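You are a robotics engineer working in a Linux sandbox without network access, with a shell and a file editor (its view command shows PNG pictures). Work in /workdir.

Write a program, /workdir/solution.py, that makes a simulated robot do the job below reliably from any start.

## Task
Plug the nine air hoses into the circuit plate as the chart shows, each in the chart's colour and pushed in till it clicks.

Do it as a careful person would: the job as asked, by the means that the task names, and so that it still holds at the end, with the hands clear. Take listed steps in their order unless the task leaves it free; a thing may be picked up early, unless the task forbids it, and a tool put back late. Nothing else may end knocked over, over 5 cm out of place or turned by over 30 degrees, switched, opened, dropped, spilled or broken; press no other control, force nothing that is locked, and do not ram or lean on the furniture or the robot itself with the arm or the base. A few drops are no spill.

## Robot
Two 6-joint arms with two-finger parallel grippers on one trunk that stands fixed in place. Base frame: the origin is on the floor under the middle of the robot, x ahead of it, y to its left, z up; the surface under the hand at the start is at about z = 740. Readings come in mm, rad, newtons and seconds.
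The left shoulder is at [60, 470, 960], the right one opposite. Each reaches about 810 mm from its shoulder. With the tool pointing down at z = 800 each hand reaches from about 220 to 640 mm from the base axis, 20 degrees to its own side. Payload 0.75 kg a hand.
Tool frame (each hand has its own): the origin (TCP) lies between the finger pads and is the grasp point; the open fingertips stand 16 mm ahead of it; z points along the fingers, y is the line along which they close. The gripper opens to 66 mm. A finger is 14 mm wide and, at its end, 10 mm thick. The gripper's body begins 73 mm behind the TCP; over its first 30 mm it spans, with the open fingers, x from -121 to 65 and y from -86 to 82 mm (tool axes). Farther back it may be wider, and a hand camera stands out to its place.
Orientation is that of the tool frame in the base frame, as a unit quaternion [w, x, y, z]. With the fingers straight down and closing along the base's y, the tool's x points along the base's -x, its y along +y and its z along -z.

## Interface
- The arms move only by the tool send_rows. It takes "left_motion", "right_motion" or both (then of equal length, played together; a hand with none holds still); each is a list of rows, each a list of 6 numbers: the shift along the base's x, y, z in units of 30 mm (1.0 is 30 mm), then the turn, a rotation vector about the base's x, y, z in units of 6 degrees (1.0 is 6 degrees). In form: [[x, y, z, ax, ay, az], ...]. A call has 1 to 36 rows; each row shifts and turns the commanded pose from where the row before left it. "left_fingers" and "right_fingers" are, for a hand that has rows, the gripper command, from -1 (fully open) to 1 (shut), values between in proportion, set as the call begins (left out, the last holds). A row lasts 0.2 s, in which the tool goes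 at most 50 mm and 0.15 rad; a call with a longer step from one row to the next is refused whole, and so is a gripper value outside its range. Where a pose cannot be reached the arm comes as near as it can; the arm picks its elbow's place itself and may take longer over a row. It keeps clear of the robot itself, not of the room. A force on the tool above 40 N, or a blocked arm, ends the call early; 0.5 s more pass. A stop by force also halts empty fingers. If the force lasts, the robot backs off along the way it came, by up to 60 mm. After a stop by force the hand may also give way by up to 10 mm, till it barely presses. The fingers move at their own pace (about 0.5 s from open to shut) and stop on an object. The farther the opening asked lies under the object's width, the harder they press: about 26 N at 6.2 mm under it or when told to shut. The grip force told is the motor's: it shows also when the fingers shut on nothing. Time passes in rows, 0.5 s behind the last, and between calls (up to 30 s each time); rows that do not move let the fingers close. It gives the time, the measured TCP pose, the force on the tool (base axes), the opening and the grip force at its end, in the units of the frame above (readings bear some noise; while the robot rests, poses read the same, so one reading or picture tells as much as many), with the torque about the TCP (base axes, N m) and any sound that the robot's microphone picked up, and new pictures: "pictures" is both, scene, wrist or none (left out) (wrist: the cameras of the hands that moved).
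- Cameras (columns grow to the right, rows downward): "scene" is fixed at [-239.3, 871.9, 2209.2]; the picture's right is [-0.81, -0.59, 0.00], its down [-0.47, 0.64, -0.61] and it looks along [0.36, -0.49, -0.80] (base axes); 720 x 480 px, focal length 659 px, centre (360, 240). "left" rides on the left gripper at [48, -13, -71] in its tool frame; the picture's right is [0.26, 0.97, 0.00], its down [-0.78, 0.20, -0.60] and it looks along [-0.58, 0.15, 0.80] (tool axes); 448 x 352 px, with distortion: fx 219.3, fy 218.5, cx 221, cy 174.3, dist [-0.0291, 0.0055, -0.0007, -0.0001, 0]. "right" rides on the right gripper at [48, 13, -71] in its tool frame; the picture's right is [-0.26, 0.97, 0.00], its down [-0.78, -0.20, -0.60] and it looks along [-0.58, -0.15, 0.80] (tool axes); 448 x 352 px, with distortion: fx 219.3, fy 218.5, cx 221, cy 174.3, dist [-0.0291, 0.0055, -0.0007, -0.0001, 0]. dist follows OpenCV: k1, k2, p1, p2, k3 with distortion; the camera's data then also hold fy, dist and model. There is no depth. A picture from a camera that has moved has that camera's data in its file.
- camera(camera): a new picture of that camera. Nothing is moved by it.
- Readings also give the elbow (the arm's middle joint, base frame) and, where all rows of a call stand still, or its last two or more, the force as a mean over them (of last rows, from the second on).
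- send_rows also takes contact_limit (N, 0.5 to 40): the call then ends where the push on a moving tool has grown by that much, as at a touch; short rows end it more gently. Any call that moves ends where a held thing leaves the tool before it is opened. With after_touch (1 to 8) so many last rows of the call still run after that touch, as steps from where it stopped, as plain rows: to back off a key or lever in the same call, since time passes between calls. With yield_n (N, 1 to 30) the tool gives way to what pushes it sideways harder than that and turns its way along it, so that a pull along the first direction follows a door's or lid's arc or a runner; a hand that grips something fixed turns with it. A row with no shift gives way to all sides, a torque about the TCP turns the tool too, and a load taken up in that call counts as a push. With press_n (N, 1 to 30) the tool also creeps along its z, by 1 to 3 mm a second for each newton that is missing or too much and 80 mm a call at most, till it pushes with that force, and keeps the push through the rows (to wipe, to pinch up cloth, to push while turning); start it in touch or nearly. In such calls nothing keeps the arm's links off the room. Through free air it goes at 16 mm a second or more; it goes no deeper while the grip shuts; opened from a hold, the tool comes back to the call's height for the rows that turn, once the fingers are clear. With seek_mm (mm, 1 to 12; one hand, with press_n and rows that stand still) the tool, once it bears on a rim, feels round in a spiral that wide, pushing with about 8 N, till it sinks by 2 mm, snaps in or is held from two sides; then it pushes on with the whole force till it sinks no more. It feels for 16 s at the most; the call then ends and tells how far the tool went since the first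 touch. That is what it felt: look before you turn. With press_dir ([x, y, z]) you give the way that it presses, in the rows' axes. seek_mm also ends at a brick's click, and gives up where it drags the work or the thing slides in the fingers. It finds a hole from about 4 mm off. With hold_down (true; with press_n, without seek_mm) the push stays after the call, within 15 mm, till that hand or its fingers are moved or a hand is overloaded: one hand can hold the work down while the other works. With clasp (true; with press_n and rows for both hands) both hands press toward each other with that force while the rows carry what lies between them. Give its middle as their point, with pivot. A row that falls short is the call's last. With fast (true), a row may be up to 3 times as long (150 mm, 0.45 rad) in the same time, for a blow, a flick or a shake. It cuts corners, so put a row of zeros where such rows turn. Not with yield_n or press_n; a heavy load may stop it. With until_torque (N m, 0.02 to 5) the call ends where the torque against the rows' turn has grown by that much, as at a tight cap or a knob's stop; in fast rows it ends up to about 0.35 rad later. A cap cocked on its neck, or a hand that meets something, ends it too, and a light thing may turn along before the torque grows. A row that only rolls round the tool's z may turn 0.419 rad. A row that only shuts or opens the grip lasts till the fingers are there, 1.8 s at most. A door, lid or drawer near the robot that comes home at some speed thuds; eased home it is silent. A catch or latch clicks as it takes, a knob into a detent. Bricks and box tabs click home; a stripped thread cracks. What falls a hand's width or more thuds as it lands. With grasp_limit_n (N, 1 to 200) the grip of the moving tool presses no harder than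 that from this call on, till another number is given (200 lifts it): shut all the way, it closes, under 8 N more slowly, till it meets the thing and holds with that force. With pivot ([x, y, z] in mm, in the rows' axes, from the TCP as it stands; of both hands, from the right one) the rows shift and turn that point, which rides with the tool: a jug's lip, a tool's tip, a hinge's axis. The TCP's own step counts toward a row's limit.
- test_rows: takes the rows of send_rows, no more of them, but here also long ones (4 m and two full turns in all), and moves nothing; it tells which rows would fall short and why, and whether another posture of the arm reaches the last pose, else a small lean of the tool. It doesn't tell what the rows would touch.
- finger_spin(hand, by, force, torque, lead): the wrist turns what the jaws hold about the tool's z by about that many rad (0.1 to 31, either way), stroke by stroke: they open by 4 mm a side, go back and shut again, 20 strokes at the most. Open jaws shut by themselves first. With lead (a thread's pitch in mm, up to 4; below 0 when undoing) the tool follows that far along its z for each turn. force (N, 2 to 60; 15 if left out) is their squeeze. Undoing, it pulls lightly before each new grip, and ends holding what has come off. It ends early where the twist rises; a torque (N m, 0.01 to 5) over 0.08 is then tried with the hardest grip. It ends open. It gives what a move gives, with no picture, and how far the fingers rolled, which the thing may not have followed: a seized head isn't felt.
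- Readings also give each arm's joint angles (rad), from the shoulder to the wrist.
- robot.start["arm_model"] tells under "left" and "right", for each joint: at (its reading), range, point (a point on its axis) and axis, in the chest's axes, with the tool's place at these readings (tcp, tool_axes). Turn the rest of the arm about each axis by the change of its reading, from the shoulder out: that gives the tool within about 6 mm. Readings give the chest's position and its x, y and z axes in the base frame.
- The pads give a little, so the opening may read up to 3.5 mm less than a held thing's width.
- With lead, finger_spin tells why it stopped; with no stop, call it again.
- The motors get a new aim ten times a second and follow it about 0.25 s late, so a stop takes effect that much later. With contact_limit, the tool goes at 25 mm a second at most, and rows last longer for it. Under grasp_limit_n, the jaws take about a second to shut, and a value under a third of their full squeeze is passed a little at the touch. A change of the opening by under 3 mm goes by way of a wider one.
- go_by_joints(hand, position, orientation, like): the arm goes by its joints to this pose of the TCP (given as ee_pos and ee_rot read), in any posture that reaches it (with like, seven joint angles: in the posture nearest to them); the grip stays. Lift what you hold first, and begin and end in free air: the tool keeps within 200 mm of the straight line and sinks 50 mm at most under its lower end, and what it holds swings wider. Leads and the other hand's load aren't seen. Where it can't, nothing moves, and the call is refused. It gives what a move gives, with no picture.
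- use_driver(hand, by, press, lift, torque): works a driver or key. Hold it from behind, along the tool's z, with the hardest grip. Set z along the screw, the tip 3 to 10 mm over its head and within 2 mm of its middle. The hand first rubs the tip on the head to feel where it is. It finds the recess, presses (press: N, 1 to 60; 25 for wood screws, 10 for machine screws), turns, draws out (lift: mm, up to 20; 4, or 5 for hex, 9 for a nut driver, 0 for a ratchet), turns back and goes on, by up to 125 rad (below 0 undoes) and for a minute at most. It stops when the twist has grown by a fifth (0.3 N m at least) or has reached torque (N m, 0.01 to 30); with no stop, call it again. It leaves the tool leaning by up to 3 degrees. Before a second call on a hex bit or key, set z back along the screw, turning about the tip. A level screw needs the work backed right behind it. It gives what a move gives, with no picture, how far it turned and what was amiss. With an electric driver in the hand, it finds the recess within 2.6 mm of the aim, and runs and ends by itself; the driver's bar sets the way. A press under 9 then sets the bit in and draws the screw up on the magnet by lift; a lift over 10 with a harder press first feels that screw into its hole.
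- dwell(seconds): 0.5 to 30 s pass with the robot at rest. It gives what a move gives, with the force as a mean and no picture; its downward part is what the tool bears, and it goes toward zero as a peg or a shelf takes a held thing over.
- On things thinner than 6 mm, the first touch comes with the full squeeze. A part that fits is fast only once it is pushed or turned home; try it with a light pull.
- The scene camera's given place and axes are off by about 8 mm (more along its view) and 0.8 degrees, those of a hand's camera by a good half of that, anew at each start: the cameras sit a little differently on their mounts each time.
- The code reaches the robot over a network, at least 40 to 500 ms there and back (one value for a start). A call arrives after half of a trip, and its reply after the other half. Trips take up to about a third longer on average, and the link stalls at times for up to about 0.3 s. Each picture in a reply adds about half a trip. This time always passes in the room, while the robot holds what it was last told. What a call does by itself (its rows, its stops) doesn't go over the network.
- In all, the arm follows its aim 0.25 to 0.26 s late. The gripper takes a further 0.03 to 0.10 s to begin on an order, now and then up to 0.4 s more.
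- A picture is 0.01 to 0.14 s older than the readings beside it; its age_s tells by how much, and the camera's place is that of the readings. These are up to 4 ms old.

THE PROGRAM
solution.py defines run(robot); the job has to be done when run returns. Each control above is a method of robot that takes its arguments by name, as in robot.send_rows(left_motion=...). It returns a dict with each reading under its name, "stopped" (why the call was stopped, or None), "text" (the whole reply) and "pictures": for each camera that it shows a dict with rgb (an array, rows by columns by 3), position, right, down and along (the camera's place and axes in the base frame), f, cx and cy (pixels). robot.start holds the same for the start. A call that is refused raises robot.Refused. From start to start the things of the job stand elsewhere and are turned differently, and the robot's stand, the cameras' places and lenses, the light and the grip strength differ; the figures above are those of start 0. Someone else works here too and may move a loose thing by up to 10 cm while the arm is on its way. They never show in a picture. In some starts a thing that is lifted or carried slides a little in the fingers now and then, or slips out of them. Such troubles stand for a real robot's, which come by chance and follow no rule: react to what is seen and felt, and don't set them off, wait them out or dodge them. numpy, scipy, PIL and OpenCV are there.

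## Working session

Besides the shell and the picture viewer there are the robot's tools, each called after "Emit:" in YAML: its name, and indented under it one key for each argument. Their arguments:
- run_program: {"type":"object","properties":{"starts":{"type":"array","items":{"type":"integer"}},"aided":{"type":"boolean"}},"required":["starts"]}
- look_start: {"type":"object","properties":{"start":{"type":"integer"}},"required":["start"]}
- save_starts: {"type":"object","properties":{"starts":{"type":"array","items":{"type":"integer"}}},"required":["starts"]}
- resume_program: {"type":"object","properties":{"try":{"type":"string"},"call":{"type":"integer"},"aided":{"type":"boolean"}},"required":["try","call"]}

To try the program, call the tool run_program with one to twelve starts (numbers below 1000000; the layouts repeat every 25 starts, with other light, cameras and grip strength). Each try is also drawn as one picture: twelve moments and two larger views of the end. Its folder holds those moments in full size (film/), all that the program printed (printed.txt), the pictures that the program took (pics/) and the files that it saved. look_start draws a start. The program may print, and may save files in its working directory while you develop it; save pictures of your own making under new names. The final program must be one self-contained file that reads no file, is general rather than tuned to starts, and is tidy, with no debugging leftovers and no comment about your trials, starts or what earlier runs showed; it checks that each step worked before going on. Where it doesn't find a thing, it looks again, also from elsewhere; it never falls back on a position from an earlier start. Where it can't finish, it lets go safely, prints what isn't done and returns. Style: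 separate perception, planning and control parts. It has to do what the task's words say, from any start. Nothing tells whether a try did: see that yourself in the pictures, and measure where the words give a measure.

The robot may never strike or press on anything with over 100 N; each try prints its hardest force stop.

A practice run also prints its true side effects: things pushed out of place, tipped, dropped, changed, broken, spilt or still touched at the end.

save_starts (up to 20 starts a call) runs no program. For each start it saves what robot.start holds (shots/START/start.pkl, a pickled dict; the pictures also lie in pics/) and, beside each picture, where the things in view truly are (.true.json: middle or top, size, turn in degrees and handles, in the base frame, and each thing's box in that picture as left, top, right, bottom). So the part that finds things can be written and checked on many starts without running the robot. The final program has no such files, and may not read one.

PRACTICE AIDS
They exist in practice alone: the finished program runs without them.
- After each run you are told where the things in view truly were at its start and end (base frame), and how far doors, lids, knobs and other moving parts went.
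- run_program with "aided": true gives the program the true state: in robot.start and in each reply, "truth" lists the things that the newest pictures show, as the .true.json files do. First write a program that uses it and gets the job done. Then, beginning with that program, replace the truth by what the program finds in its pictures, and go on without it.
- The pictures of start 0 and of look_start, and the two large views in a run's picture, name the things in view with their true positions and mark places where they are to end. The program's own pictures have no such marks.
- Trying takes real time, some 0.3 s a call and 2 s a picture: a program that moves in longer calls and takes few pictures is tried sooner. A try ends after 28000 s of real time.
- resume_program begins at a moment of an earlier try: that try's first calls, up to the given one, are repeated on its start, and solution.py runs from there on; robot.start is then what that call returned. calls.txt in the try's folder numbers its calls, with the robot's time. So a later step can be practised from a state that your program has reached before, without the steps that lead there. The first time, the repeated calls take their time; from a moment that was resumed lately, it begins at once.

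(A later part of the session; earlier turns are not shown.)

```bash
cd /workdir; cat src/c_plugs.py
```

```text
# =============================================================================
# Perception: plugs and hoses
# =============================================================================

# The barrel's outline as (place along the axis, radius); the pin is at the positive end.
BARREL_PROFILE = [(-BARREL_HALF, BARREL_RADIUS - 2.1), (2.2 - BARREL_HALF, BARREL_RADIUS),
                  (BARREL_HALF - 1.3, BARREL_RADIUS), (BARREL_HALF, BARREL_RADIUS - 1.3)]


class Plug:
    """The middle of a plug's barrel and the direction in which its pin points."""

    def __init__(self, centre, axis, quality=0.0):
        self.centre = np.array(centre, float)
        self.axis = unit(axis)
        self.quality = quality      # the share of its outline that the pictures bear out

    def point(self, along):
        return self.centre + np.multiply.outer(along, self.axis)

    @property
    def tip(self):
        return self.point(BARREL_HALF + PIN_LENGTH)

    @property
    def tail(self):
        return self.point(-BARREL_HALF - FERRULE_LENGTH)

    def carried(self, pose):
        """The same plug, given in the frame `pose`, in that frame's parent."""
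        return Plug(pose.to_world(self.centre), pose.R @ self.axis, self.quality)

    def reversed(self):
        return Plug(self.centre, -self.axis, self.quality)

    def surface(self):
        across = CIRCLE[:, :2] @ np.array(perpendiculars(self.axis))
        return np.vstack([self.point(along) + radius * across for along, radius in BARREL_PROFILE])


def outline(picture, plug, count=48):
    """Evenly spread points of the barrel's silhouette and their outward normals in the picture."""
    points = plug.surface()
    hull = cv2.convexHull(picture.project(points).astype(np.float32), returnPoints=False)[:, 0]
    points = points[np.r_[hull, hull[0]]]
    pixels = picture.project(points)
    run = np.r_[0, np.cumsum(np.linalg.norm(np.diff(pixels, axis=0), axis=1))]
    marks = (np.arange(count) + 0.5) * run[-1] / count
    spread = np.stack([np.interp(marks, run, coordinate) for coordinate in points.T], 1)
    tangents = np.diff(pixels, axis=0)[np.clip(np.searchsorted(run, marks) - 1, 0, len(hull) - 1)]
    normals = tangents[:, ::-1] * [1, -1] / (np.linalg.norm(tangents, axis=1, keepdims=True) + 1e-9)
    outward = np.sign(np.sum(normals * (picture.project(spread) - pixels.mean(0)), axis=1))
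    return spread, normals * outward[:, None]


def find_edges(picture, colour, pixels, normals, reach):
    """How far along each normal the colour ends; NaN where it does not within `reach` pixels."""
    offsets = np.arange(-reach - 3, reach + 3.1, 0.5)
    lines = pixels[:, None] + offsets[None, :, None] * normals[:, None]
    purity, colours = sample(picture.purity(colour), lines), sample(picture.colours, lines)
    drop = (purity[:, :-12] + purity[:, 3:-9] - purity[:, 9:-3] - purity[:, 12:]) / 2
    best = np.argmax(drop - 0.25 * (offsets[6:-6] / reach) ** 2, axis=1)
    rows = np.arange(len(pixels))
    window = colours[rows[:, None], best[:, None] + np.arange(1, 12)]
    contrast = window[:, 0] - window[:, -1]
    strength = np.sum(contrast ** 2, axis=1)
    inside = np.einsum('nkc,nc->nk', window - window[:, -1:], contrast) / (strength[:, None] + 1e-6)
    edge = offsets[best + 1] + 0.5 * (np.clip(inside, 0, 1).sum(1) - 0.5)
    seen = (drop[rows, best] > 0.3) & (strength > 12 ** 2) & np.all((pixels > 2) & (pixels < picture.size - 3), 1)
    return np.where(seen, edge, np.nan)


def fit_plug(pictures, colour, guess, prior, reach=6):
    """Fit the barrel's silhouette to the pictures. prior(plug) lists errors in standard deviations."""
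    plug = guess
    for span in (reach, reach, 4, 3, 3):
        edges = []
        for picture in pictures:
            points, normals = outline(picture, plug)
            pixels = picture.project(points)
            offsets = find_edges(picture, colour, pixels, normals, span)
            seen = np.isfinite(offsets)
            edges.append((picture, points[seen] - plug.centre, normals[seen],
                          (pixels + offsets[:, None] * normals)[seen]))
        turns = np.array(perpendiculars(plug.axis))

        def moved(x):
            return Plug(plug.centre + x[:3], rotation(x[3:] @ turns) @ plug.axis)

        def misfit(x):
            turn = rotation(x[3:] @ turns)
            return np.concatenate([np.sum((picture.project(plug.centre + x[:3] + arms @ turn.T) - found) * normals, 1)
                                   for picture, arms, normals, found in edges])

        step = robust_fit(lambda x: misfit(x) / (span / 6), [8, 8, 8, 0.3, 0.3], 3, lambda x: prior(moved(x)))
        agreeing = np.sum(np.abs(misfit(step)) < 1.0)
        plug = moved(step)
    plug.quality = agreeing / (48 * len(pictures))
    return plug


def barrel_blobs(picture, colour):
    """Thick patches of a hose's colour: centre pixel, long direction, width and length in pixels."""
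    mask = (cv2.GaussianBlur(picture.purity(colour), (0, 0), 0.7) > 0.55).astype(np.uint8)
    mask = ndimage.binary_fill_holes(mask, np.ones((3, 3))) & (
        cv2.morphologyEx(mask, cv2.MORPH_CLOSE, np.ones((5, 5), np.uint8)) > 0)
    thickness = cv2.distanceTransform(mask.astype(np.uint8), cv2.DIST_L2, cv2.DIST_MASK_PRECISE)
    unclaimed, blobs = thickness.copy(), []
    while unclaimed.max() > 2.2 and len(blobs) < 30:
        row, column = np.unravel_index(unclaimed.argmax(), unclaimed.shape)
        radius = float(unclaimed[row, column])
        labels, _ = ndimage.label(unclaimed > 0.62 * radius, np.ones((3, 3)))
        core = labels == labels[row, column]
        body = cv2.distanceTransform((~core).astype(np.uint8), cv2.DIST_L2, 5) < 0.62 * radius + 0.5
        unclaimed[cv2.dilate(body.astype(np.uint8), np.ones((3, 3), np.uint8)) > 0] = 0
        pixels = np.argwhere(body & mask)[:, ::-1].astype(float)
        variances, directions = np.linalg.eigh(np.cov(pixels.T))
        blobs.append((pixels.mean(0), directions[:, 1], 2 * radius - 0.5, np.sqrt(12 * variances[1])))
    return blobs


def hose_evidence(picture, colour, plug):
    """How clearly a hose of the colour leaves the plug's tail, from 0 to 1."""
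    across = unit(np.cross(plug.axis, plug.centre - picture.pose.p))
    fans = [plug.tail + np.outer(np.arange(3, 16, 2), unit(slant * across - plug.axis))
            for slant in np.linspace(-0.5, 0.5, 9)]
    return float(sample(picture.purity(colour), picture.project(np.array(fans))).mean(1).max())


def pin_forward(picture, colour, plug):
    """The plug turned so that its hose leaves the tail; doubt about that lowers its quality."""
    margin = hose_evidence(picture, colour, plug) - hose_evidence(picture, colour, plug.reversed())
    return Plug(plug.centre, plug.axis if margin > 0 else -plug.axis, plug.quality - max(0.0, 0.4 - abs(margin)))


def lying_prior(plug):
    return np.array([(plug.centre[2] - TABLE_Z - BARREL_RADIUS - 0.5) / 1.5, plug.axis[2] / 0.05])


def lying_plugs(picture, colour):
    """The plugs of a colour that lie on the table."""
    plugs = []
    for pixel, direction, width, length in barrel_blobs(picture, colour):
        centre, ahead = picture.on_level([pixel, pixel + direction], TABLE_Z + BARREL_RADIUS)
        size = width * picture.depth(centre) / picture.focal[0] / (2 * BARREL_RADIUS)
        if 0.7 < size < 1.4 and length > 1.1 * width:
            plug = fit_plug([picture], colour, Plug(centre, ahead - centre), lying_prior, 4)
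            plug = fit_plug([picture], colour, pin_forward(picture, colour, plug), lying_prior, 3)
            if plug.quality > 0.6 and picture.shows(plug.point(np.array([-BARREL_HALF, BARREL_HALF]))).all():
                plugs.append(pin_forward(picture, colour, plug))
    return plugs


def believed(tilt):
    """A picture says little about a tilt towards the camera, so only a large one is believed."""
    return tilt ** 3 / (tilt ** 2 + 0.1 ** 2)


def guess_plugs(picture, colour):
    """Plugs that would explain the thick patches of a colour, placed by their apparent size, pin down."""
    guesses = []
    for pixel, direction, width, length in barrel_blobs(picture, colour):
        if width > 7 and length < 3.5 * width:
            ray, ahead = picture.rays([pixel, pixel + direction])
            centre = picture.pose.p + ray * 2 * BARREL_RADIUS * picture.focal[0] / width * np.sqrt(norm(ray))
            edge_on = unit(np.cross(ray, ahead))
            guesses.append(Plug(centre, edge_on[2] * edge_on - UP if length > 1.3 * width else -UP))
    return guesses


def hanging_plug(picture, colour, expected, tolerance):
    """The plug that hangs within `tolerance` mm of where it is expected, or None."""
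    ahead, plugs = unit((expected.centre - picture.pose.p) * [1, 1, 0]), []
    for guess in [expected] + guess_plugs(picture, colour):
        if norm(guess.centre - expected.centre) < tolerance + 30:
            free = fit_plug([picture], colour, guess, lambda plug: plug.axis[:2] / 0.15)
            tilt = believed(free.axis @ ahead)
            start = Plug(free.centre, free.axis + (tilt - free.axis @ ahead) * ahead)
            plugs.append(fit_plug([picture], colour, start, lambda plug: (plug.axis[None] @ ahead - tilt) / 0.01, 3))
    return max((plug for plug in plugs if plug.quality > 0.5 and norm(plug.centre - expected.centre) < tolerance),
               key=lambda plug: plug.quality - norm(plug.centre - expected.centre) / 100, default=None)


def held_plug(picture, colour, tool, expected):
    """The plug between the fingers, in the tool's frame, fitted from where it is expected there."""
    def fit(start, axis, spread):
        def prior(plug):
            local = plug.carried(tool.inverse())
            return np.r_[local.centre[1] / 0.7, local.axis[1] / 0.02,
                         (local.centre - start.centre)[[0, 2]] / 3, np.cross(local.axis, axis)[1] / spread]

        return fit_plug([picture], colour, start.carried(tool), prior).carried(tool.inverse())

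    free = fit(expected, expected.axis, 0.1)
    if norm(free.tip - expected.tip) > 2:
        free = fit(free, free.axis, 0.1)
    tilt = np.cross(expected.axis, free.axis)[1]
    return fit(free, about_y(believed(tilt)) @ expected.axis, 0.008)
```

```bash
cd /workdir; sed -n 1,280p src/d_plan.py
```

```text
# =============================================================================
# Planning: postures, obstacles and routes
# =============================================================================

FULL_OPENING = 66.0
PICK_OPENING = 28.0
RELEASE_OPENING = 26.0
HOLDING = 2 * BARREL_RADIUS


class Trouble(Exception):
    """A step did not work out."""


def shortfall(value, wanted):
    return np.maximum(wanted - value, 0.0) ** 2


def cheapest(options, further=lambda option: 0.0):
    """The best of (cost, option) pairs; further(option) is a cost on top, worked out only where it matters."""
    best = (np.inf, None)
    for cost, option in sorted(options, key=lambda pair: pair[0]):
        if cost > best[0] - 0.7:
            break
        best = min(best, (cost + further(option), option), key=lambda pair: pair[0])
    return best


def chosen(pair, purpose):
    if pair[1] is None:
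        raise Trouble(f'no way found to {purpose}')
    return pair[1]


def strain(q, precise=False):
    """The cost of a posture near the arm's limits; precise work also needs a bent wrist."""
    return (150 * shortfall(q[2], 0.7) + 2000 * shortfall(JOINT_HIGH[1] - q[1], 0.17) + 0.3 * abs(q[3])
            + 40 * np.sum(shortfall(-np.abs(q[[3, 5]]), -2.4)) + precise * 300 * shortfall(abs(q[4]), 0.3))


def postures_near(hand, pose):
    """The postures for a pose, drawn towards the shoulder as far as is needed to reach it easily."""
    homeward = unit(np.r_[(SHOULDER[hand] - pose.p)[:2], 0])
    for distance in range(0, 400, 10):
        options = [q for q in postures(hand, pose.shifted(homeward * distance)) if q[2] > 0.45]
        if options:
            return options
    raise Trouble(f'the {hand} arm cannot reach {pose.p.round()}')


def posture_near(hand, pose, like=None):
    return min(postures_near(hand, pose), key=lambda q: strain(q) if like is None else norm(q - like))


def shifted_posture(hand, q, shift):
    """The posture like q that has the hand shifted, as far as the arm reaches."""
    return posture_near(hand, forward(hand, q).shifted(shift), q)


def straight_path(hand, start, goal, count=12):
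    """Postures along the straight way from the posture `start` to the pose `goal`."""
    origin = forward(hand, start)
    step, path = origin.step_to(goal), [start]
    for share in np.arange(1, count + 1) / count:
        q = nearest_posture(hand, origin.moved(step * share), path[-1], 0.0)
        if q is None or np.abs(q - path[-1]).max() > 1.5:
            return [start, posture_near(hand, goal, start)]
        path.append(q)
    return path


def along(path, share):
    """The posture a share of the way along a list of postures."""
    place = share * (len(path) - 1)
    index = min(int(place), len(path) - 2)
    return path[index] + (place - index) * (path[index + 1] - path[index])


@lru_cache(None)
def hand_shape(hand, opening, padding=0.0):
    """Boxes (middles and half sizes) that cover a hand, and points on their edges, in its tool frame."""
    camera = -13 * SIDE[hand]
    boxes = [[(-27, -86, -112), (22, 86, -76)], [(30, camera - 16, -98), (62, camera + 16, -72)],
             [(-121, -28, -140), (-60, 28, -105)], [(-60, -38, -235), (38, 38, -105)]]
    for sign in (1, -1):
        for half, thickness, back, front in ((7, 10, -6, FINGERTIP), (17, 16, -28, -6), (28, 27, -76, -28)):
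            inner, outer = sorted((sign * opening / 2, sign * (opening / 2 + thickness)))
            boxes.append([(-half, inner, back), (half, outer, front)])
    middles, halves = np.mean(boxes, axis=1), np.diff(boxes, axis=1)[:, 0] / 2
    halves[:4] += padding
    edges = np.array([s for s in itertools.product((-1, 0, 1), repeat=3) if s.count(0) < 2])
    return middles, halves, (middles[:, None] + halves[:, None] * edges).reshape(-1, 3)


def gaps_to_hand(hand, pose, opening, points, padding=0.0):
    """Signed distances from points to a hand."""
    middles, halves, _ = hand_shape(hand, opening, padding)
    beyond = np.abs(pose.to_local(points)[:, None] - middles) - halves
    return (np.linalg.norm(np.maximum(beyond, 0), axis=2) + np.minimum(beyond.max(2), 0)).min(1)


def hand_points(hand, pose, opening, padding=0.0):
    return pose.to_world(hand_shape(hand, opening, padding)[2])


def clash(poses, openings):
    """The cost of the hands coming near each other; their bodies need more room than their fingers."""
    if norm(poses['left'].p - poses['right'].p) > 450:
        return 0.0
    gap = min(gaps_to_hand(hand, poses[hand], openings[hand],
                           hand_points(other, poses[other], openings[other], 8), 8).min() for hand, other in OTHER.items())
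    return 0.5 * shortfall(gap, 8)


def platform_gap(hand, pose, opening):
    """The distance between a hand and the robot's own platform."""
    if pose.p[0] > PLATFORM_EDGE[0] + 250 or pose.p[2] > PLATFORM_EDGE[2] + 180:
        return np.inf
    edge = PLATFORM_EDGE + np.outer(pose.p[1] + np.arange(-200, 201, 10), [0, 1, 0])
    beyond = (hand_points(hand, pose, opening) - PLATFORM_EDGE)[:, [0, 2]]
    return min(gaps_to_hand(hand, pose, opening, edge).min(), beyond.max(1).min())


def tautness(length, plugs):
    """The cost of stretching a hose between two plugs."""
    first, second = (plug.point(-BARREL_HALF - FERRULE_LENGTH - 15) for plug in plugs)
    return 0.3 * shortfall(length - norm(first - second), 50)


def hose_arch(first, second, length):
    """Points along a hose that rises from two upright plugs' tails."""
    t = np.linspace(0, 1, 17)[:, None]
    arches = [first + (second - first) * t * t * (3 - 2 * t) + UP * height * (4 * t * (1 - t)) ** 0.7
              for height in range(20, 130, 5)]
    return min(arches, key=lambda arch: abs(np.linalg.norm(np.diff(arch, axis=0), axis=1).sum() - length))


def plug_over(port, height):
    """An upright plug whose tip is `height` over a port's mouth."""
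    return Plug(port + (height + PIN_LENGTH + BARREL_HALF) * UP, -UP)


def seated_plug(port):
    return plug_over(port, -PIN_LENGTH)


class Scene:
    """What the hands have to keep clear of: table, wall, chart, plate and the hoses plugged so far."""

    def __init__(self, plate, seated=(), setbacks=()):
        self.plate = plate
        self.seated = set(seated)
        self.setbacks = setbacks        # (hand, pose) at which a step has failed; the next plan differs
        self.plugs = np.array([self.port(name) + height * UP for name in seated for height in (8, 19, 29)])
        self.hoses = np.array([point for colour, *ports in CHART if self.seated.issuperset(ports)
                               for point in hose_arch(*(seated_plug(self.port(name)).tail for name in ports),
                                                      HOSE_LENGTH[colour])])

    def port(self, name):
        return self.plate.to_world(PORT_LAYOUT[PORT_NAMES.index(name)])

    def with_ports(self, *names):
        return Scene(self.plate, self.seated.union(names), self.setbacks)

    def clearances(self, points):
        """How far points are over the table and the plate's fittings, and from the chart and the wall."""
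        x, y, z = self.plate.to_local(points).T
        height = z + PORT_HEIGHT
        return np.array([height, np.max([z - 2, -100 - x, x - 185, np.abs(y) - 205], axis=0),
                         np.maximum((225 - x) * 0.87 + height * 0.5, np.abs(y) - 250), y + 555]).min(1)

    def crowding(self, hand, pose, opening):
        """The cost of a hand's nearness to all that."""
        cost = shortfall(self.clearances(hand_points(hand, pose, opening)), [-1, 4, 15, 5]) @ [2, 1, 0.5, 0.1]
        cost += 0.5 * shortfall(platform_gap(hand, pose, opening), 12)
        if len(self.plugs):
            cost += 0.5 * shortfall(gaps_to_hand(hand, pose, opening, self.plugs).reshape(-1, 3).min(1) - 7, 10).sum()
        if len(self.hoses):
            cost += 0.01 * shortfall(gaps_to_hand(hand, pose, opening, self.hoses), 15).sum()
        cost += sum(12 * np.exp(-norm(pose.step_to(failed) / ([35] * 3 + [0.3] * 3)) ** 2)
                    for failing, failed in self.setbacks if failing == hand)
        return float(cost)

    def obstruction(self, plug):
        """The cost of a carried plug's nearness to all that."""
        points = np.array([plug.tip, plug.centre])
        cost = shortfall(self.clearances(points)[1], 12)
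        for others, weight in ((self.plugs, 0.3), (self.hoses, 0.03)):
            if len(others):
                cost += weight * shortfall(np.linalg.norm(others[:, None] - points, axis=2).min(), 22)
        return float(cost)


def route(scene, starts, goals, openings, load):
    """Lists of postures that take the hands to `goals`, which gives each moving hand postures to choose from.

    load(poses) is the cost of what the hands hold.
    """
    def effort(paths):
        return sum(np.abs(np.diff(path, axis=0)).sum() + strain(path[-1]) for path in paths.values())

    def risk(paths):
        total = 0.0
        for share in np.linspace(0, 1, 20)[1:-1]:
            poses = {hand: forward(hand, along(paths[hand], share) if hand in paths else starts[hand]) for hand in HANDS}
            total += clash(poses, openings) + load(poses) + sum(
                scene.crowding(hand, poses[hand], openings[hand]) + 0.1 * shortfall(poses[hand].p[2], floors[hand])
                for hand in paths)
        return total / 4

    def detour(hand, path, rise, retreat, shares):
        start, goal = (forward(hand, q) for q in path)
        vias = []
        for share in shares:
            q = along(path, share)
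            pose = forward(hand, q)
            place = start.p + share * (goal.p - start.p) + rise * UP + retreat * unit(SHOULDER[hand] - pose.p)
            try:
                vias.append(posture_near(hand, Pose(place, pose.R), q))
            except Trouble:
                vias.append(q)
        return [path[0], *vias, path[1]]

    floors = {hand: min(forward(hand, starts[hand]).p[2], forward(hand, goals[hand][0]).p[2]) - 5 for hand in goals}
    direct = [{hand: [starts[hand], q] for hand, q in zip(goals, choice)} for choice in itertools.product(*goals.values())]
    detours = [{hand: detour(hand, path, rise, retreat, shares) for hand, path in paths.items()}
               for paths in sorted(direct, key=effort)[:2] for shares in ((0.25, 0.75), (0.05, 0.95))
               for rise, retreat in ((0, 0), (50, 0), (110, 0), (0, 30), (50, 50))]
    return cheapest([(effort(paths), paths) for paths in direct + detours], risk)[1]


# =============================================================================
# Planning: picking, handing over and plugging in
# =============================================================================

GRIP_ANGLE = np.radians(54)     # between the fingers and a held plug's pin
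NECK = 40.0                     # how far behind a barrel's middle a helping hand holds the hose
HANDOVER_Z = 985.0              # of a hanging plug: over all plugged hoses
HANG_AHEAD = 72.0               # how far ahead of the holding hand the free plug hangs
# The stages in which a hand comes up to a hanging plug: how far back it is along its fingers, and on the level.
STAND_OFFS = ((90, 10), (18, 18), (0, 0))


def grip_at(centre, angle, ahead=0.0):
    """A plug as it sits between the fingers, in the tool's frame."""
    axis = np.array([np.sin(angle), 0, np.cos(angle)])
    return Plug(centre + ahead * axis, axis)


def grip_angle(grip):
    return float(np.arctan2(grip.axis[0], grip.axis[2]))


def table_grip(angle):
    """The grip on a lying plug that has the fingertips' lower corners on the table."""
    depth = FINGER_HALF * np.cos(angle) + FINGERTIP * np.sin(angle) - BARREL_RADIUS - 0.5
    return grip_at([0, 0, depth / np.sin(angle)], angle)


AIR_GRIP = grip_at([1.5, 0, 9.5], GRIP_ANGLE)
NECK_GRIP = grip_at([0, 0, 5.0], GRIP_ANGLE, NECK)


def by_the_neck(grip):
    return grip.centre @ grip.axis > 0.8 * NECK


def free_length(colour, *grips):
    """A hose's length; held by the neck, it is like a shorter one held by the plug."""
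    return HOSE_LENGTH[colour] - (NECK - 6) * sum(by_the_neck(grip) for grip in grips)


def fit_for_plugging(grip):
    """Whether the fingers hold the barrel well, and they and the camera stay clear of the port."""
    foremost, deepest = np.array([[FINGER_HALF, 0, FINGERTIP], [-FINGER_HALF, 0, FINGERTIP]]) - grip.centre
    return (abs(grip_angle(grip) - GRIP_ANGLE + 0.02) < 0.2 and -2 < foremost @ grip.axis < BARREL_HALF - 1
            and np.cross(deepest, grip.axis)[1] > 2.5)
```

```bash
cd /workdir; sed -n 281,530p src/d_plan.py
```

```text
def pose_around(plug, grip, azimuth):
    """The tool's pose that has `plug` at `grip` in its frame, with the fingers closing across `azimuth`."""
    def frame(axis, across):
        across = unit(across - (across @ axis) * axis)
        return np.column_stack([across[[1, 2, 0]] * axis[[2, 0, 1]] - across[[2, 0, 1]] * axis[[1, 2, 0]], across, axis])

    R = frame(plug.axis, about_z(azimuth)[:, 1]) @ frame(grip.axis, np.array([0, 1.0, 0])).T
    return Pose(plug.centre - R @ grip.centre, R)


def azimuths(hand, first, last, step):
    """Directions for a hand's fingers, given in degrees from straight ahead towards the other arm."""
    return -SIDE[hand] * np.radians(np.arange(first, last + 1, step))


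def places_round(place, radii, heights):
    return [place + radius * about_z(turn)[:, 0] + height * UP
            for radius in radii for turn in np.radians(np.arange(0, 360, 30)) for height in heights]


def rest_postures(scene, hand):
    return postures_near(hand, Pose([scene.plate.p[0] - 30, 330 * SIDE[hand], 1030], leaning(-0.3 * SIDE[hand], 0.2)))


def viewing_postures(hand, place, distance):
    """Postures in which the camera has a free view of a place, as much from above as the arm allows."""
    for tilt in np.radians([-20, 0, 15, 30, 45]):
        R = leaning(heading(place - SHOULDER[hand]) * max(tilt, 0) / 0.8, tilt)
        pose = Pose(place - R @ (np.array([48.0, 0, -71]) + distance * np.array([-0.34, 0, 0.94])), R)
        if any(q[2] > 0.6 for q in postures(hand, pose)):
            break
    return postures_near(hand, pose)


def plan_pick(scene, plugs, neighbours):
    """The easiest of some lying plugs to pick: cost and (plug, hand, grip, posture)."""
    options = []
    for plug, hand, angle in itertools.product(plugs, HANDS, (GRIP_ANGLE, GRIP_ANGLE + 0.09, np.pi / 2)):
        grip = table_grip(angle)
        pose = pose_around(plug, grip, heading(-plug.axis))
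        points = np.array([other.point(s) for other in neighbours if other is not plug for s in (-15, 0, 15)])
        hemmed = shortfall(gaps_to_hand(hand, pose, PICK_OPENING, points), 11).sum() if len(points) else 0
        cost = (scene.crowding(hand, pose, PICK_OPENING) + hemmed + 80 * (angle - GRIP_ANGLE)
                + 30 * (1 - plug.quality) + 2 * abs(heading(-plug.axis)))
        options += [(cost + strain(q, True), (plug, hand, grip, q)) for q in postures(hand, pose)]
    return cheapest(options)


def hanging_pose(length, grip, place, azimuth):
    """The pose of a hand that holds one end of a hose so that the other end's plug hangs near `place`."""
    R = leaning(azimuth, grip_angle(grip) - np.radians(38))
    return Pose(place - HANG_AHEAD * about_z(azimuth)[:, 0] + (length - 28) * UP, R)


def lifted_pose(hand, pose, plug, length):
    """The pose, turned as little as will do, in which a hand has lifted a picked hose clear of everything."""
    place = np.r_[plug.point(-60)[:2], HANDOVER_Z + length - 28]
    fingers = leaning(heading(place - SHOULDER[hand]), 0.3)[:, 2]
    return Pose(place, rotation(unit(np.cross(pose.R[:, 2], fingers)) * angle_between(pose.R[:, 2], fingers)) @ pose.R)


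def grasp_target(plug, grip):
    """What to aim the grip at: a hanging hose curves from the plug's tail towards the upright."""
    if not by_the_neck(grip):
        return plug
    axis = unit(plug.axis - UP)
    return Plug(plug.tail + (BARREL_HALF + FERRULE_LENGTH) * axis, axis)


def stand_off(pose, stage):
    fingers = pose.R[:, 2]
    return pose.shifted(-stage[0] * fingers - stage[1] * unit(fingers * [1, 1, 0]))


class Handover:
    """The holder's posture that lets a plug hang at `place`, and the way the other hand comes for it."""

    def __init__(self, holder, holding, place, grip, azimuth, taking):
        self.holder, self.taker = holder, OTHER[holder]
        self.holding, self.place, self.grip, self.azimuth, self.taking = holding, place, grip, azimuth, taking

    def reversed(self, held):
        """The taker brings the plug, in the grip `held`, and the holder comes for the neck."""
        holding = posture_near(self.taker, pose_around(Plug(self.place, -UP), held, self.azimuth), self.taking)
        azimuth = heading(forward(self.holder, self.holding).R[:, 2])
        return Handover(self.taker, holding, self.place, NECK_GRIP, azimuth, self.holding)

    def crowding(self, scene, hose=None):
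        """The cost of the hands' nearness to each other, to the scene and to the points of their own hose."""
        held, taking = forward(self.holder, self.holding), forward(self.taker, self.taking)
        cost = scene.crowding(self.holder, held, HOLDING) + scene.obstruction(Plug(self.place, -UP))
        for stage in STAND_OFFS:
            pose = stand_off(taking, stage)
            cost += 0.5 * (scene.crowding(self.taker, pose, FULL_OPENING)
                           + clash({self.holder: held, self.taker: pose}, {self.holder: HOLDING, self.taker: FULL_OPENING}))
            if hose is not None:
                cost += 0.02 * shortfall(gaps_to_hand(self.taker, pose, FULL_OPENING, hose), 20).sum()
        return cost


def handovers(holder, hold, place, grip):
    """The handovers at one place with their cost in strain; hold(place, azimuth) is the holder's pose."""
    taker = OTHER[holder]
    holds = [(strain(q), azimuth, q) for azimuth in azimuths(holder, 25, 100, 15)
             for q in postures(holder, hold(place, azimuth))]
    takes = [(2 * strain(q, True) + 40 * shortfall(abs(q[4]), 0.5) + 20 * shortfall(q[2], 1.0), azimuth, q)
             for azimuth in azimuths(taker, 25, 115, 15) for q in postures(taker, pose_around(Plug(place, -UP), grip, azimuth))]
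    return [(a + b + 10 * shortfall(abs(azimuth - holding_azimuth), 2.4), Handover(holder, holding, place, grip, azimuth, taking))
            for a, holding_azimuth, holding in holds for b, azimuth, taking in takes]


def plan_handover(scene, colour, holder, held, grip, site):
    """Where, near `site`, to let a hose hang so that the other hand can take its free end with `grip`."""
    def hold(place, azimuth):
        return hanging_pose(free_length(colour, held), held, place, azimuth)

    places = [np.array([scene.plate.p[0] + x, y, HANDOVER_Z]) for x in (-20, 20, 60) for y in range(-200, 201, 40)]
    return cheapest([(cost + 0.02 * norm((place - site)[:2]), option) for place in places
                     for cost, option in handovers(holder, hold, place, grip)], lambda option: option.crowding(scene))


def plan_neck_handover(scene, colour, holder, name):
    """Where to hold the neck of a hose whose other end is in the port `name`, so that the other hand can take the plug."""
    def hold(place, azimuth):
        return pose_around(Plug(place, -UP), NECK_GRIP, azimuth)

    def further(option):
        return option.crowding(scene, hose_arch(seated.tail, option.place + (NECK + 12) * UP, length)[:-2])

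    seated, length = seated_plug(scene.port(name)), free_length(colour, NECK_GRIP)
    places = [(tautness(length, [seated, Plug(place + (NECK - 6) * UP, -UP)]) + scene.obstruction(Plug(place, -UP)), place)
              for place in places_round(seated.centre, (60, 80, 100), (28, 48, 68))]
    return cheapest([(base + cost, option) for base, place in places if base < 30
                     for cost, option in handovers(holder, hold, place, AIR_GRIP)], further)


class Way:
    """One hand's way down to a port with its plug, and back without it."""

    def __init__(self, scene, hand, name, grip, azimuth, seated):
        self.hand, self.name, self.grip, self.azimuth, self.seated = hand, name, grip, azimuth, seated
        self.port = scene.port(name)
        pose = forward(hand, seated)
        self.inward = [pose.shifted(rise * UP) for rise in (0, 45, 90)]
        self.outward = [pose.shifted(-back * pose.R[:, 2] + rise * UP)
                        for back, rise in ((0, 0), (30, 0), (60, 0), (60, 45), (60, 90))]

    def over(self, height):
        """The posture that has the hand a height over where the plug is seated."""
        return shifted_posture(self.hand, self.seated, height * UP)

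    def crowding(self, scene, after):
        """The cost of this way; `after` is the scene once the plug is in."""
        pushing = forward(self.hand, self.seated + deflection(self.hand, self.seated, -15 * UP))
        return (np.dot([scene.crowding(self.hand, pose, HOLDING) for pose in self.inward], [1, 0.5, 0.3])
                + 0.5 * shortfall(platform_gap(self.hand, pushing, HOLDING), 10)
                + 0.6 * sum((scene if index < 2 else after).crowding(self.hand, pose, RELEASE_OPENING)
                            for index, pose in enumerate(self.outward)))

    def clash(self, other):
        """The cost of the other hand being at a pose meanwhile."""
        openings = {self.hand: RELEASE_OPENING, OTHER[self.hand]: HOLDING}
        return sum(clash({self.hand: pose, OTHER[self.hand]: other}, openings)
                   for pose in (self.inward[1], self.outward[0], self.outward[3]))


def ways_to(scene, hand, name, grip):
    """A hand's ways to a port as (cost, way), the cheapest first."""
    ways, after = [], scene.with_ports(name)
    for azimuth in azimuths(hand, -20, 130, 7.5):
        pose = pose_around(seated_plug(scene.port(name)), grip, azimuth)
        q = min(postures(hand, pose), key=strain, default=None)
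        if q is not None:
            way = Way(scene, hand, name, grip, azimuth, q)
            ways.append((strain(q, True) + strain(way.over(25), True) + way.crowding(scene, after), way))
    return sorted(ways, key=lambda pair: pair[0])


def plan_first_plug(scene, colour, hand, ports, grips):
    """A hand's way to the first of two ports: cost and (way, the posture in which the other hand holds the hose)."""
    other, seated = OTHER[hand], seated_plug(scene.port(ports[0]))
    length, ways = free_length(colour, grips[other]), ways_to(scene, hand, ports[0], grips[hand])[:6]
    stand_in = AIR_GRIP if by_the_neck(grips[other]) else grips[other]
    waits = []
    for place in places_round(seated.centre, (70, 100, 130), (55, 85, 115)) if ways else []:
        cost = tautness(length, [seated, Plug(place, -UP)]) + 0.02 * norm((place - scene.port(ports[1]))[:2])
        if cost < 30:
            for azimuth in azimuths(other, 10, 110, 20):
                pose = pose_around(Plug(place, -UP), stand_in, azimuth)
                waits += [(cost + strain(q), q, pose) for q in postures(other, pose)]

    @lru_cache(None)
    def crowding(index):
        pose = waits[index][2]
        return sum(scene.crowding(other, pose.shifted(rise * UP), HOLDING)
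                   + scene.obstruction(grips[other].carried(pose.shifted(rise * UP))) for rise in (0, 50))

    def further(option):
        way, index = option
        return crowding(index) if crowding(index) > 60 else crowding(index) + way.clash(waits[index][2])

    cost, best = cheapest([(a + wait[0], (way, index)) for a, way in ways for index, wait in enumerate(waits)], further)
    return cost, best and (best[0], waits[best[1]][1])


def plan_roles(scene, colour, ports):
    """Which hand plugs in where: cost and the two (hand, port) in order. One hand may have to do both."""
    options = []
    for names, hands in itertools.product(itertools.permutations(ports), itertools.product(HANDS, repeat=2)):
        costs = [cheapest(ways_to(before, hand, name, AIR_GRIP))[0]
                 for before, hand, name in zip((scene, scene.with_ports(names[0])), hands, names)]
        options.append((sum(costs) + 12 * (hands[0] == hands[1]), (names, hands, costs[0])))

    def further(option):
        names, (hand, last), counted = option
        grips = {hand: AIR_GRIP, OTHER[hand]: NECK_GRIP if hand == last else AIR_GRIP}
        cost = plan_first_plug(scene, colour, hand, names, grips)[0] - counted
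        if hand == last:
            cost += plan_neck_handover(scene.with_ports(names[0]), colour, OTHER[hand], names[0])[0]
        return cost

    cost, best = cheapest(options, further)
    return cost, best and list(zip(best[1], best[0]))


class HoleSearch:
    """Where a port's hole probably is, from where the camera puts it, given where the pin has met the rim."""

    STEP = 0.5

    def __init__(self, azimuth):
        marks = np.arange(-6, 6.1, self.STEP)
        ahead, aside = np.meshgrid(marks, marks)
        self.offsets = np.stack([ahead, aside, 0 * ahead], -1) @ about_z(azimuth).T
        spread = (ahead / 1.3) ** 2 + (aside / 0.8) ** 2
        self.belief = np.exp(-spread / 2) + 0.03 * np.exp(-spread / 12)

    def best(self):
        chance = ndimage.gaussian_filter(self.belief, 1.0 / self.STEP)
        return self.offsets[np.unravel_index(chance.argmax(), chance.shape)]

    def missed(self, landing):
        distance = np.linalg.norm((self.offsets - landing)[..., :2], axis=-1)
        self.belief *= 1 - 0.95 / (1 + np.exp((distance - 1.8) / 0.3))
```

```bash
cd /workdir; cat src/e_control.py
```

```text
# =============================================================================
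# Control: moving the arms and taking pictures
# =============================================================================

ROW_UNITS = np.array([30.0] * 3 + [np.radians(6.0)] * 3)
ROWS_PER_CALL = 36


def finger_command(opening):
    return float(np.clip(1 - 2 * opening / FULL_OPENING, -1, 1))


class Play:
    """Predicts where the soft joints of an arm come to rest, relative to their command."""

    def __init__(self, hand):
        self.hand = hand
        self.learnt = np.zeros((2, 6))      # for falling and for rising joints

    def lag(self, q, direction):
        """Reading minus command; `direction` runs from -1 (falling) to 1 (rising) for each joint."""
        elbow, wrist, tool = arm_frames(self.hand, q)
        outward = unit(np.r_[(wrist - SHOULDER[self.hand])[:2], 0])
        lever = 0.6 * wrist + 0.4 * tool.p
        sag = np.array([0, 3.7e-5 * (lever - SHOULDER[self.hand]) @ outward,
                        2.7e-5 * (lever - elbow) @ outward, 0, 0, 0])
        friction = np.array([0.003, 0.004, 0.004, 0.003, 0.003, 0.002]) + 0.55 * np.abs(sag)
        rising = (direction + 1) / 2
        return sag - direction * friction + (1 - rising) * self.learnt[0] + rising * self.learnt[1]

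    def observe(self, q, direction, lag):
        surprise = np.clip(lag - self.lag(q, direction), -0.01, 0.01)
        self.learnt += 0.35 * surprise * np.array([direction <= -1, direction >= 1])


class Rig:
    """The robot, moved and read in true poses."""

    def __init__(self, robot):
        self.robot = robot
        self.readings = dict(robot.start)
        self.calibration = Calibration()
        self.play = {hand: Play(hand) for hand in HANDS}
        self.command = {hand: self.read_pose(hand) for hand in HANDS}
        self.openings = {hand: FULL_OPENING for hand in HANDS}
        self.sounds = ''

    # ---- readings ----

    def take_in(self, reply):
        self.readings.update(reply)
        self.sounds += ' ' + str(reply.get('heard', ''))
        return reply

    def heard(self, sound):
        """Whether a sound has been heard since this was last asked."""
        before, self.sounds = self.sounds, self.sounds.replace(sound, '')
        return before != self.sounds

    def joints(self, hand):
        return joint_angles(self.readings, hand)

    def posture(self, hand):
        return self.joints(hand) + self.calibration.joint_errors(hand)

    def read_pose(self, hand):
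        return Pose(self.readings[hand + '_ee_pos'], from_quaternion(self.readings[hand + '_ee_rot']))

    def pose(self, hand):
        return self.calibration.correction(hand, self.joints(hand)) @ self.read_pose(hand)

    def width(self, hand):
        return float(self.readings[hand + '_width'])

    def force(self, hand):
        return np.array(self.readings[hand + '_ft_force'], float)

    def look(self, hand):
        data = self.take_in(self.robot.camera(camera=hand))['pictures'][hand]
        picture = Picture(hand, data, self.joints(hand))
        picture.pose = self.calibration.camera_pose(picture)
        return picture

    # ---- motion ----

    def send(self, commands, openings=None, **options):
        """Play equally long lists of commanded poses, one list for each hand that takes part."""
        chains = {hand: [self.command[hand]] for hand in commands}
        for poses in zip(*commands.values()):
            steps = [chain[-1].step_to(pose) for chain, pose in zip(chains.values(), poses)]
            parts = 1 + int(max(max(norm(step[:3]) / 48, norm(step[3:]) / 0.145) for step in steps))
            for chain, step in zip(chains.values(), steps):
                chain += [chain[-1].moved(step * (k + 1) / parts) for k in range(parts)]
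        fingers = {hand + '_fingers': finger_command(opening) for hand, opening in (openings or {}).items()}
        self.openings.update(openings or {})
        while True:
            rows = {hand + '_motion': [(a.step_to(b) / ROW_UNITS).tolist() for a, b in zip(chain[:ROWS_PER_CALL], chain[1:])]
                    for hand, chain in chains.items()}
            reply = self.take_in(self.robot.send_rows(pictures='none', **rows, **fingers, **options))
            cut_short = reply['stopped'] or any('out of reach' in key for key in reply)
            chains = {hand: chain[ROWS_PER_CALL:] or chain[-1:] for hand, chain in chains.items()}
            for hand, chain in chains.items():
                self.command[hand] = self.read_pose(hand) if cut_short else chain[0]
            if cut_short or len(chain) == 1:
                return reply

    def home(self, hand, q):
        """Go to joint angles by an absolute command, so that the commanded pose is known."""
        pose = forward(hand, q)
        self.take_in(self.robot.go_by_joints(
            hand=hand, position=pose.p.tolist(), orientation=to_quaternion(pose.R), like=np.insert(q, 2, 0).tolist()))
        self.command[hand] = pose

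    def fingers(self, hand, opening, **options):
        return self.send({hand: [self.command[hand]] * 3}, {hand: opening}, **options)

    def wait(self, seconds):
        self.take_in(self.robot.dwell(seconds=seconds))

    def follow(self, paths, speed=150.0, openings=None, **options):
        """Move along paths, each a list of true joint angles, at up to `speed` mm/s."""
        grid = np.linspace(0, 1, 41)
        effort = np.zeros(len(grid) - 1)
        for hand, path in paths.items():
            qs = np.array([along(path, s) for s in grid])
            poses = [forward(hand, q) for q in qs]
            steps = np.array([a.step_to(b) for a, b in zip(poses, poses[1:])])
            effort = np.max([effort, np.linalg.norm(steps[:, :3], axis=1) / (0.2 * speed),
                             np.linalg.norm(steps[:, 3:], axis=1) / 0.11,
                             np.abs(np.diff(qs, axis=0)).max(1) / 0.2], axis=0)
        done = np.r_[0, np.cumsum(effort + 1e-6)]
        pace = np.minimum(1, np.minimum(*(np.arange(1, int(done[-1]) + 4)[::d] for d in (1, -1))) / 3)
        marks = np.interp(np.cumsum(pace) / pace.sum() * done[-1], done, grid)
        commands, directions = {}, {}
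        for hand, path in paths.items():
            errors = self.calibration.joint_errors(hand)
            qs = np.array([along(path, s) for s in np.r_[0, marks]]) - errors
            direction, commands[hand] = np.zeros(6), []
            slack = forward(hand, qs[0] - self.play[hand].lag(qs[0], direction)).step_to(self.command[hand])
            for before, q, share in zip(qs, qs[1:], np.linspace(1, 0, len(qs))[1:]):
                direction = np.clip(direction + (q - before) / 0.004, -1, 1)
                commands[hand].append(forward(hand, q - self.play[hand].lag(q, direction)).moved(slack * share ** 4))
            directions[hand] = direction
        reply = self.send(commands, openings, **options)
        if not reply['stopped']:
            for hand, direction in directions.items():
                self.play[hand].observe(self.joints(hand), direction, self.joints(hand) - self.commanded_joints(hand))
        return reply

    def glide(self, goals, **options):
        """Go to true poses along straight lines."""
        return self.follow({hand: straight_path(hand, self.posture(hand), goal) for hand, goal in goals.items()},
                           **options)

    def joint_step(self, hand, step):
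        """The joints' changes for a small step of the tool (shift and turn), and the direction of each."""
        weights = np.array([1.0] * 3 + [90.0] * 3)
        J = arm_jacobian(hand, self.joints(hand)) * weights[:, None]
        ease = np.diag([10.0, 10.0, 10.0, 25.0, 15.0, 15.0]) ** 2
        change = np.linalg.solve(J.T @ J + ease, J.T @ (step * weights))
        moving = np.abs(change) * np.linalg.norm(J, axis=0) > 0.35
        return change * moving, np.sign(change) * moving

    def nudge(self, hand, step):
        """Make a small step, allowing for the joints' play."""
        q, play = self.joints(hand), self.play[hand]
        change, direction = self.joint_step(hand, step)
        commanded = self.commanded_joints(hand)
        slack = np.clip((q - commanded - play.lag(q, direction)) * direction, 0, None)
        commanded += change + 0.85 * direction * slack
        stride = self.command[hand].step_to(forward(hand, commanded))
        rows = 2 + int(max(norm(stride[:3]) / 8, norm(stride[3:]) / 0.06))
        reply = self.send({hand: [self.command[hand].moved(stride * (k + 1) / rows) for k in range(rows)]})
        if not reply['stopped']:
            moved = (self.joints(hand) - q) * direction > 0.0015
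            play.observe(q, direction * moved, self.joints(hand) - commanded)
        return reply

    def exert(self, hand, shift, forces):
        """Command a small shift and, on top of it, what the soft joints need to exert one force after the other."""
        q = self.joints(hand)
        change, direction = self.joint_step(hand, np.r_[shift, 0, 0, 0])
        unloaded = q + change - self.play[hand].lag(q, direction)
        poses = [self.command[hand]]
        for force in forces:
            stride = poses[-1].step_to(forward(hand, unloaded + deflection(hand, q, force)))
            rows = 2 + int(max(norm(stride[:3]) / 8, norm(stride[3:]) / 0.06))
            poses += [poses[-1].moved(stride * (k + 1) / rows) for k in range(rows)]
        return self.send({hand: poses[1:]})

    def commanded_joints(self, hand):
        q = self.joints(hand)
        J = arm_jacobian(hand, q) * np.array([1.0] * 3 + [200.0] * 3)[:, None]
        for _ in range(3):
            gap = forward(hand, q).step_to(self.command[hand]) * ([1.0] * 3 + [200.0] * 3)
            q = q + np.linalg.solve(J.T @ J + 25 * np.eye(6), J.T @ gap)
        return q

    def settle(self, hand, goal, tolerance=1.0, tries=5):
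        """Nudge the tool till it is within `tolerance` mm of `goal`; returns the distance left."""
        for _ in range(tries):
            step = self.pose(hand).step_to(goal)
            if norm(step[:3]) < tolerance and norm(step[3:]) < 0.03:
                break
            if self.nudge(hand, step)['stopped']:
                break
        return norm(goal.p - self.pose(hand).p)
```

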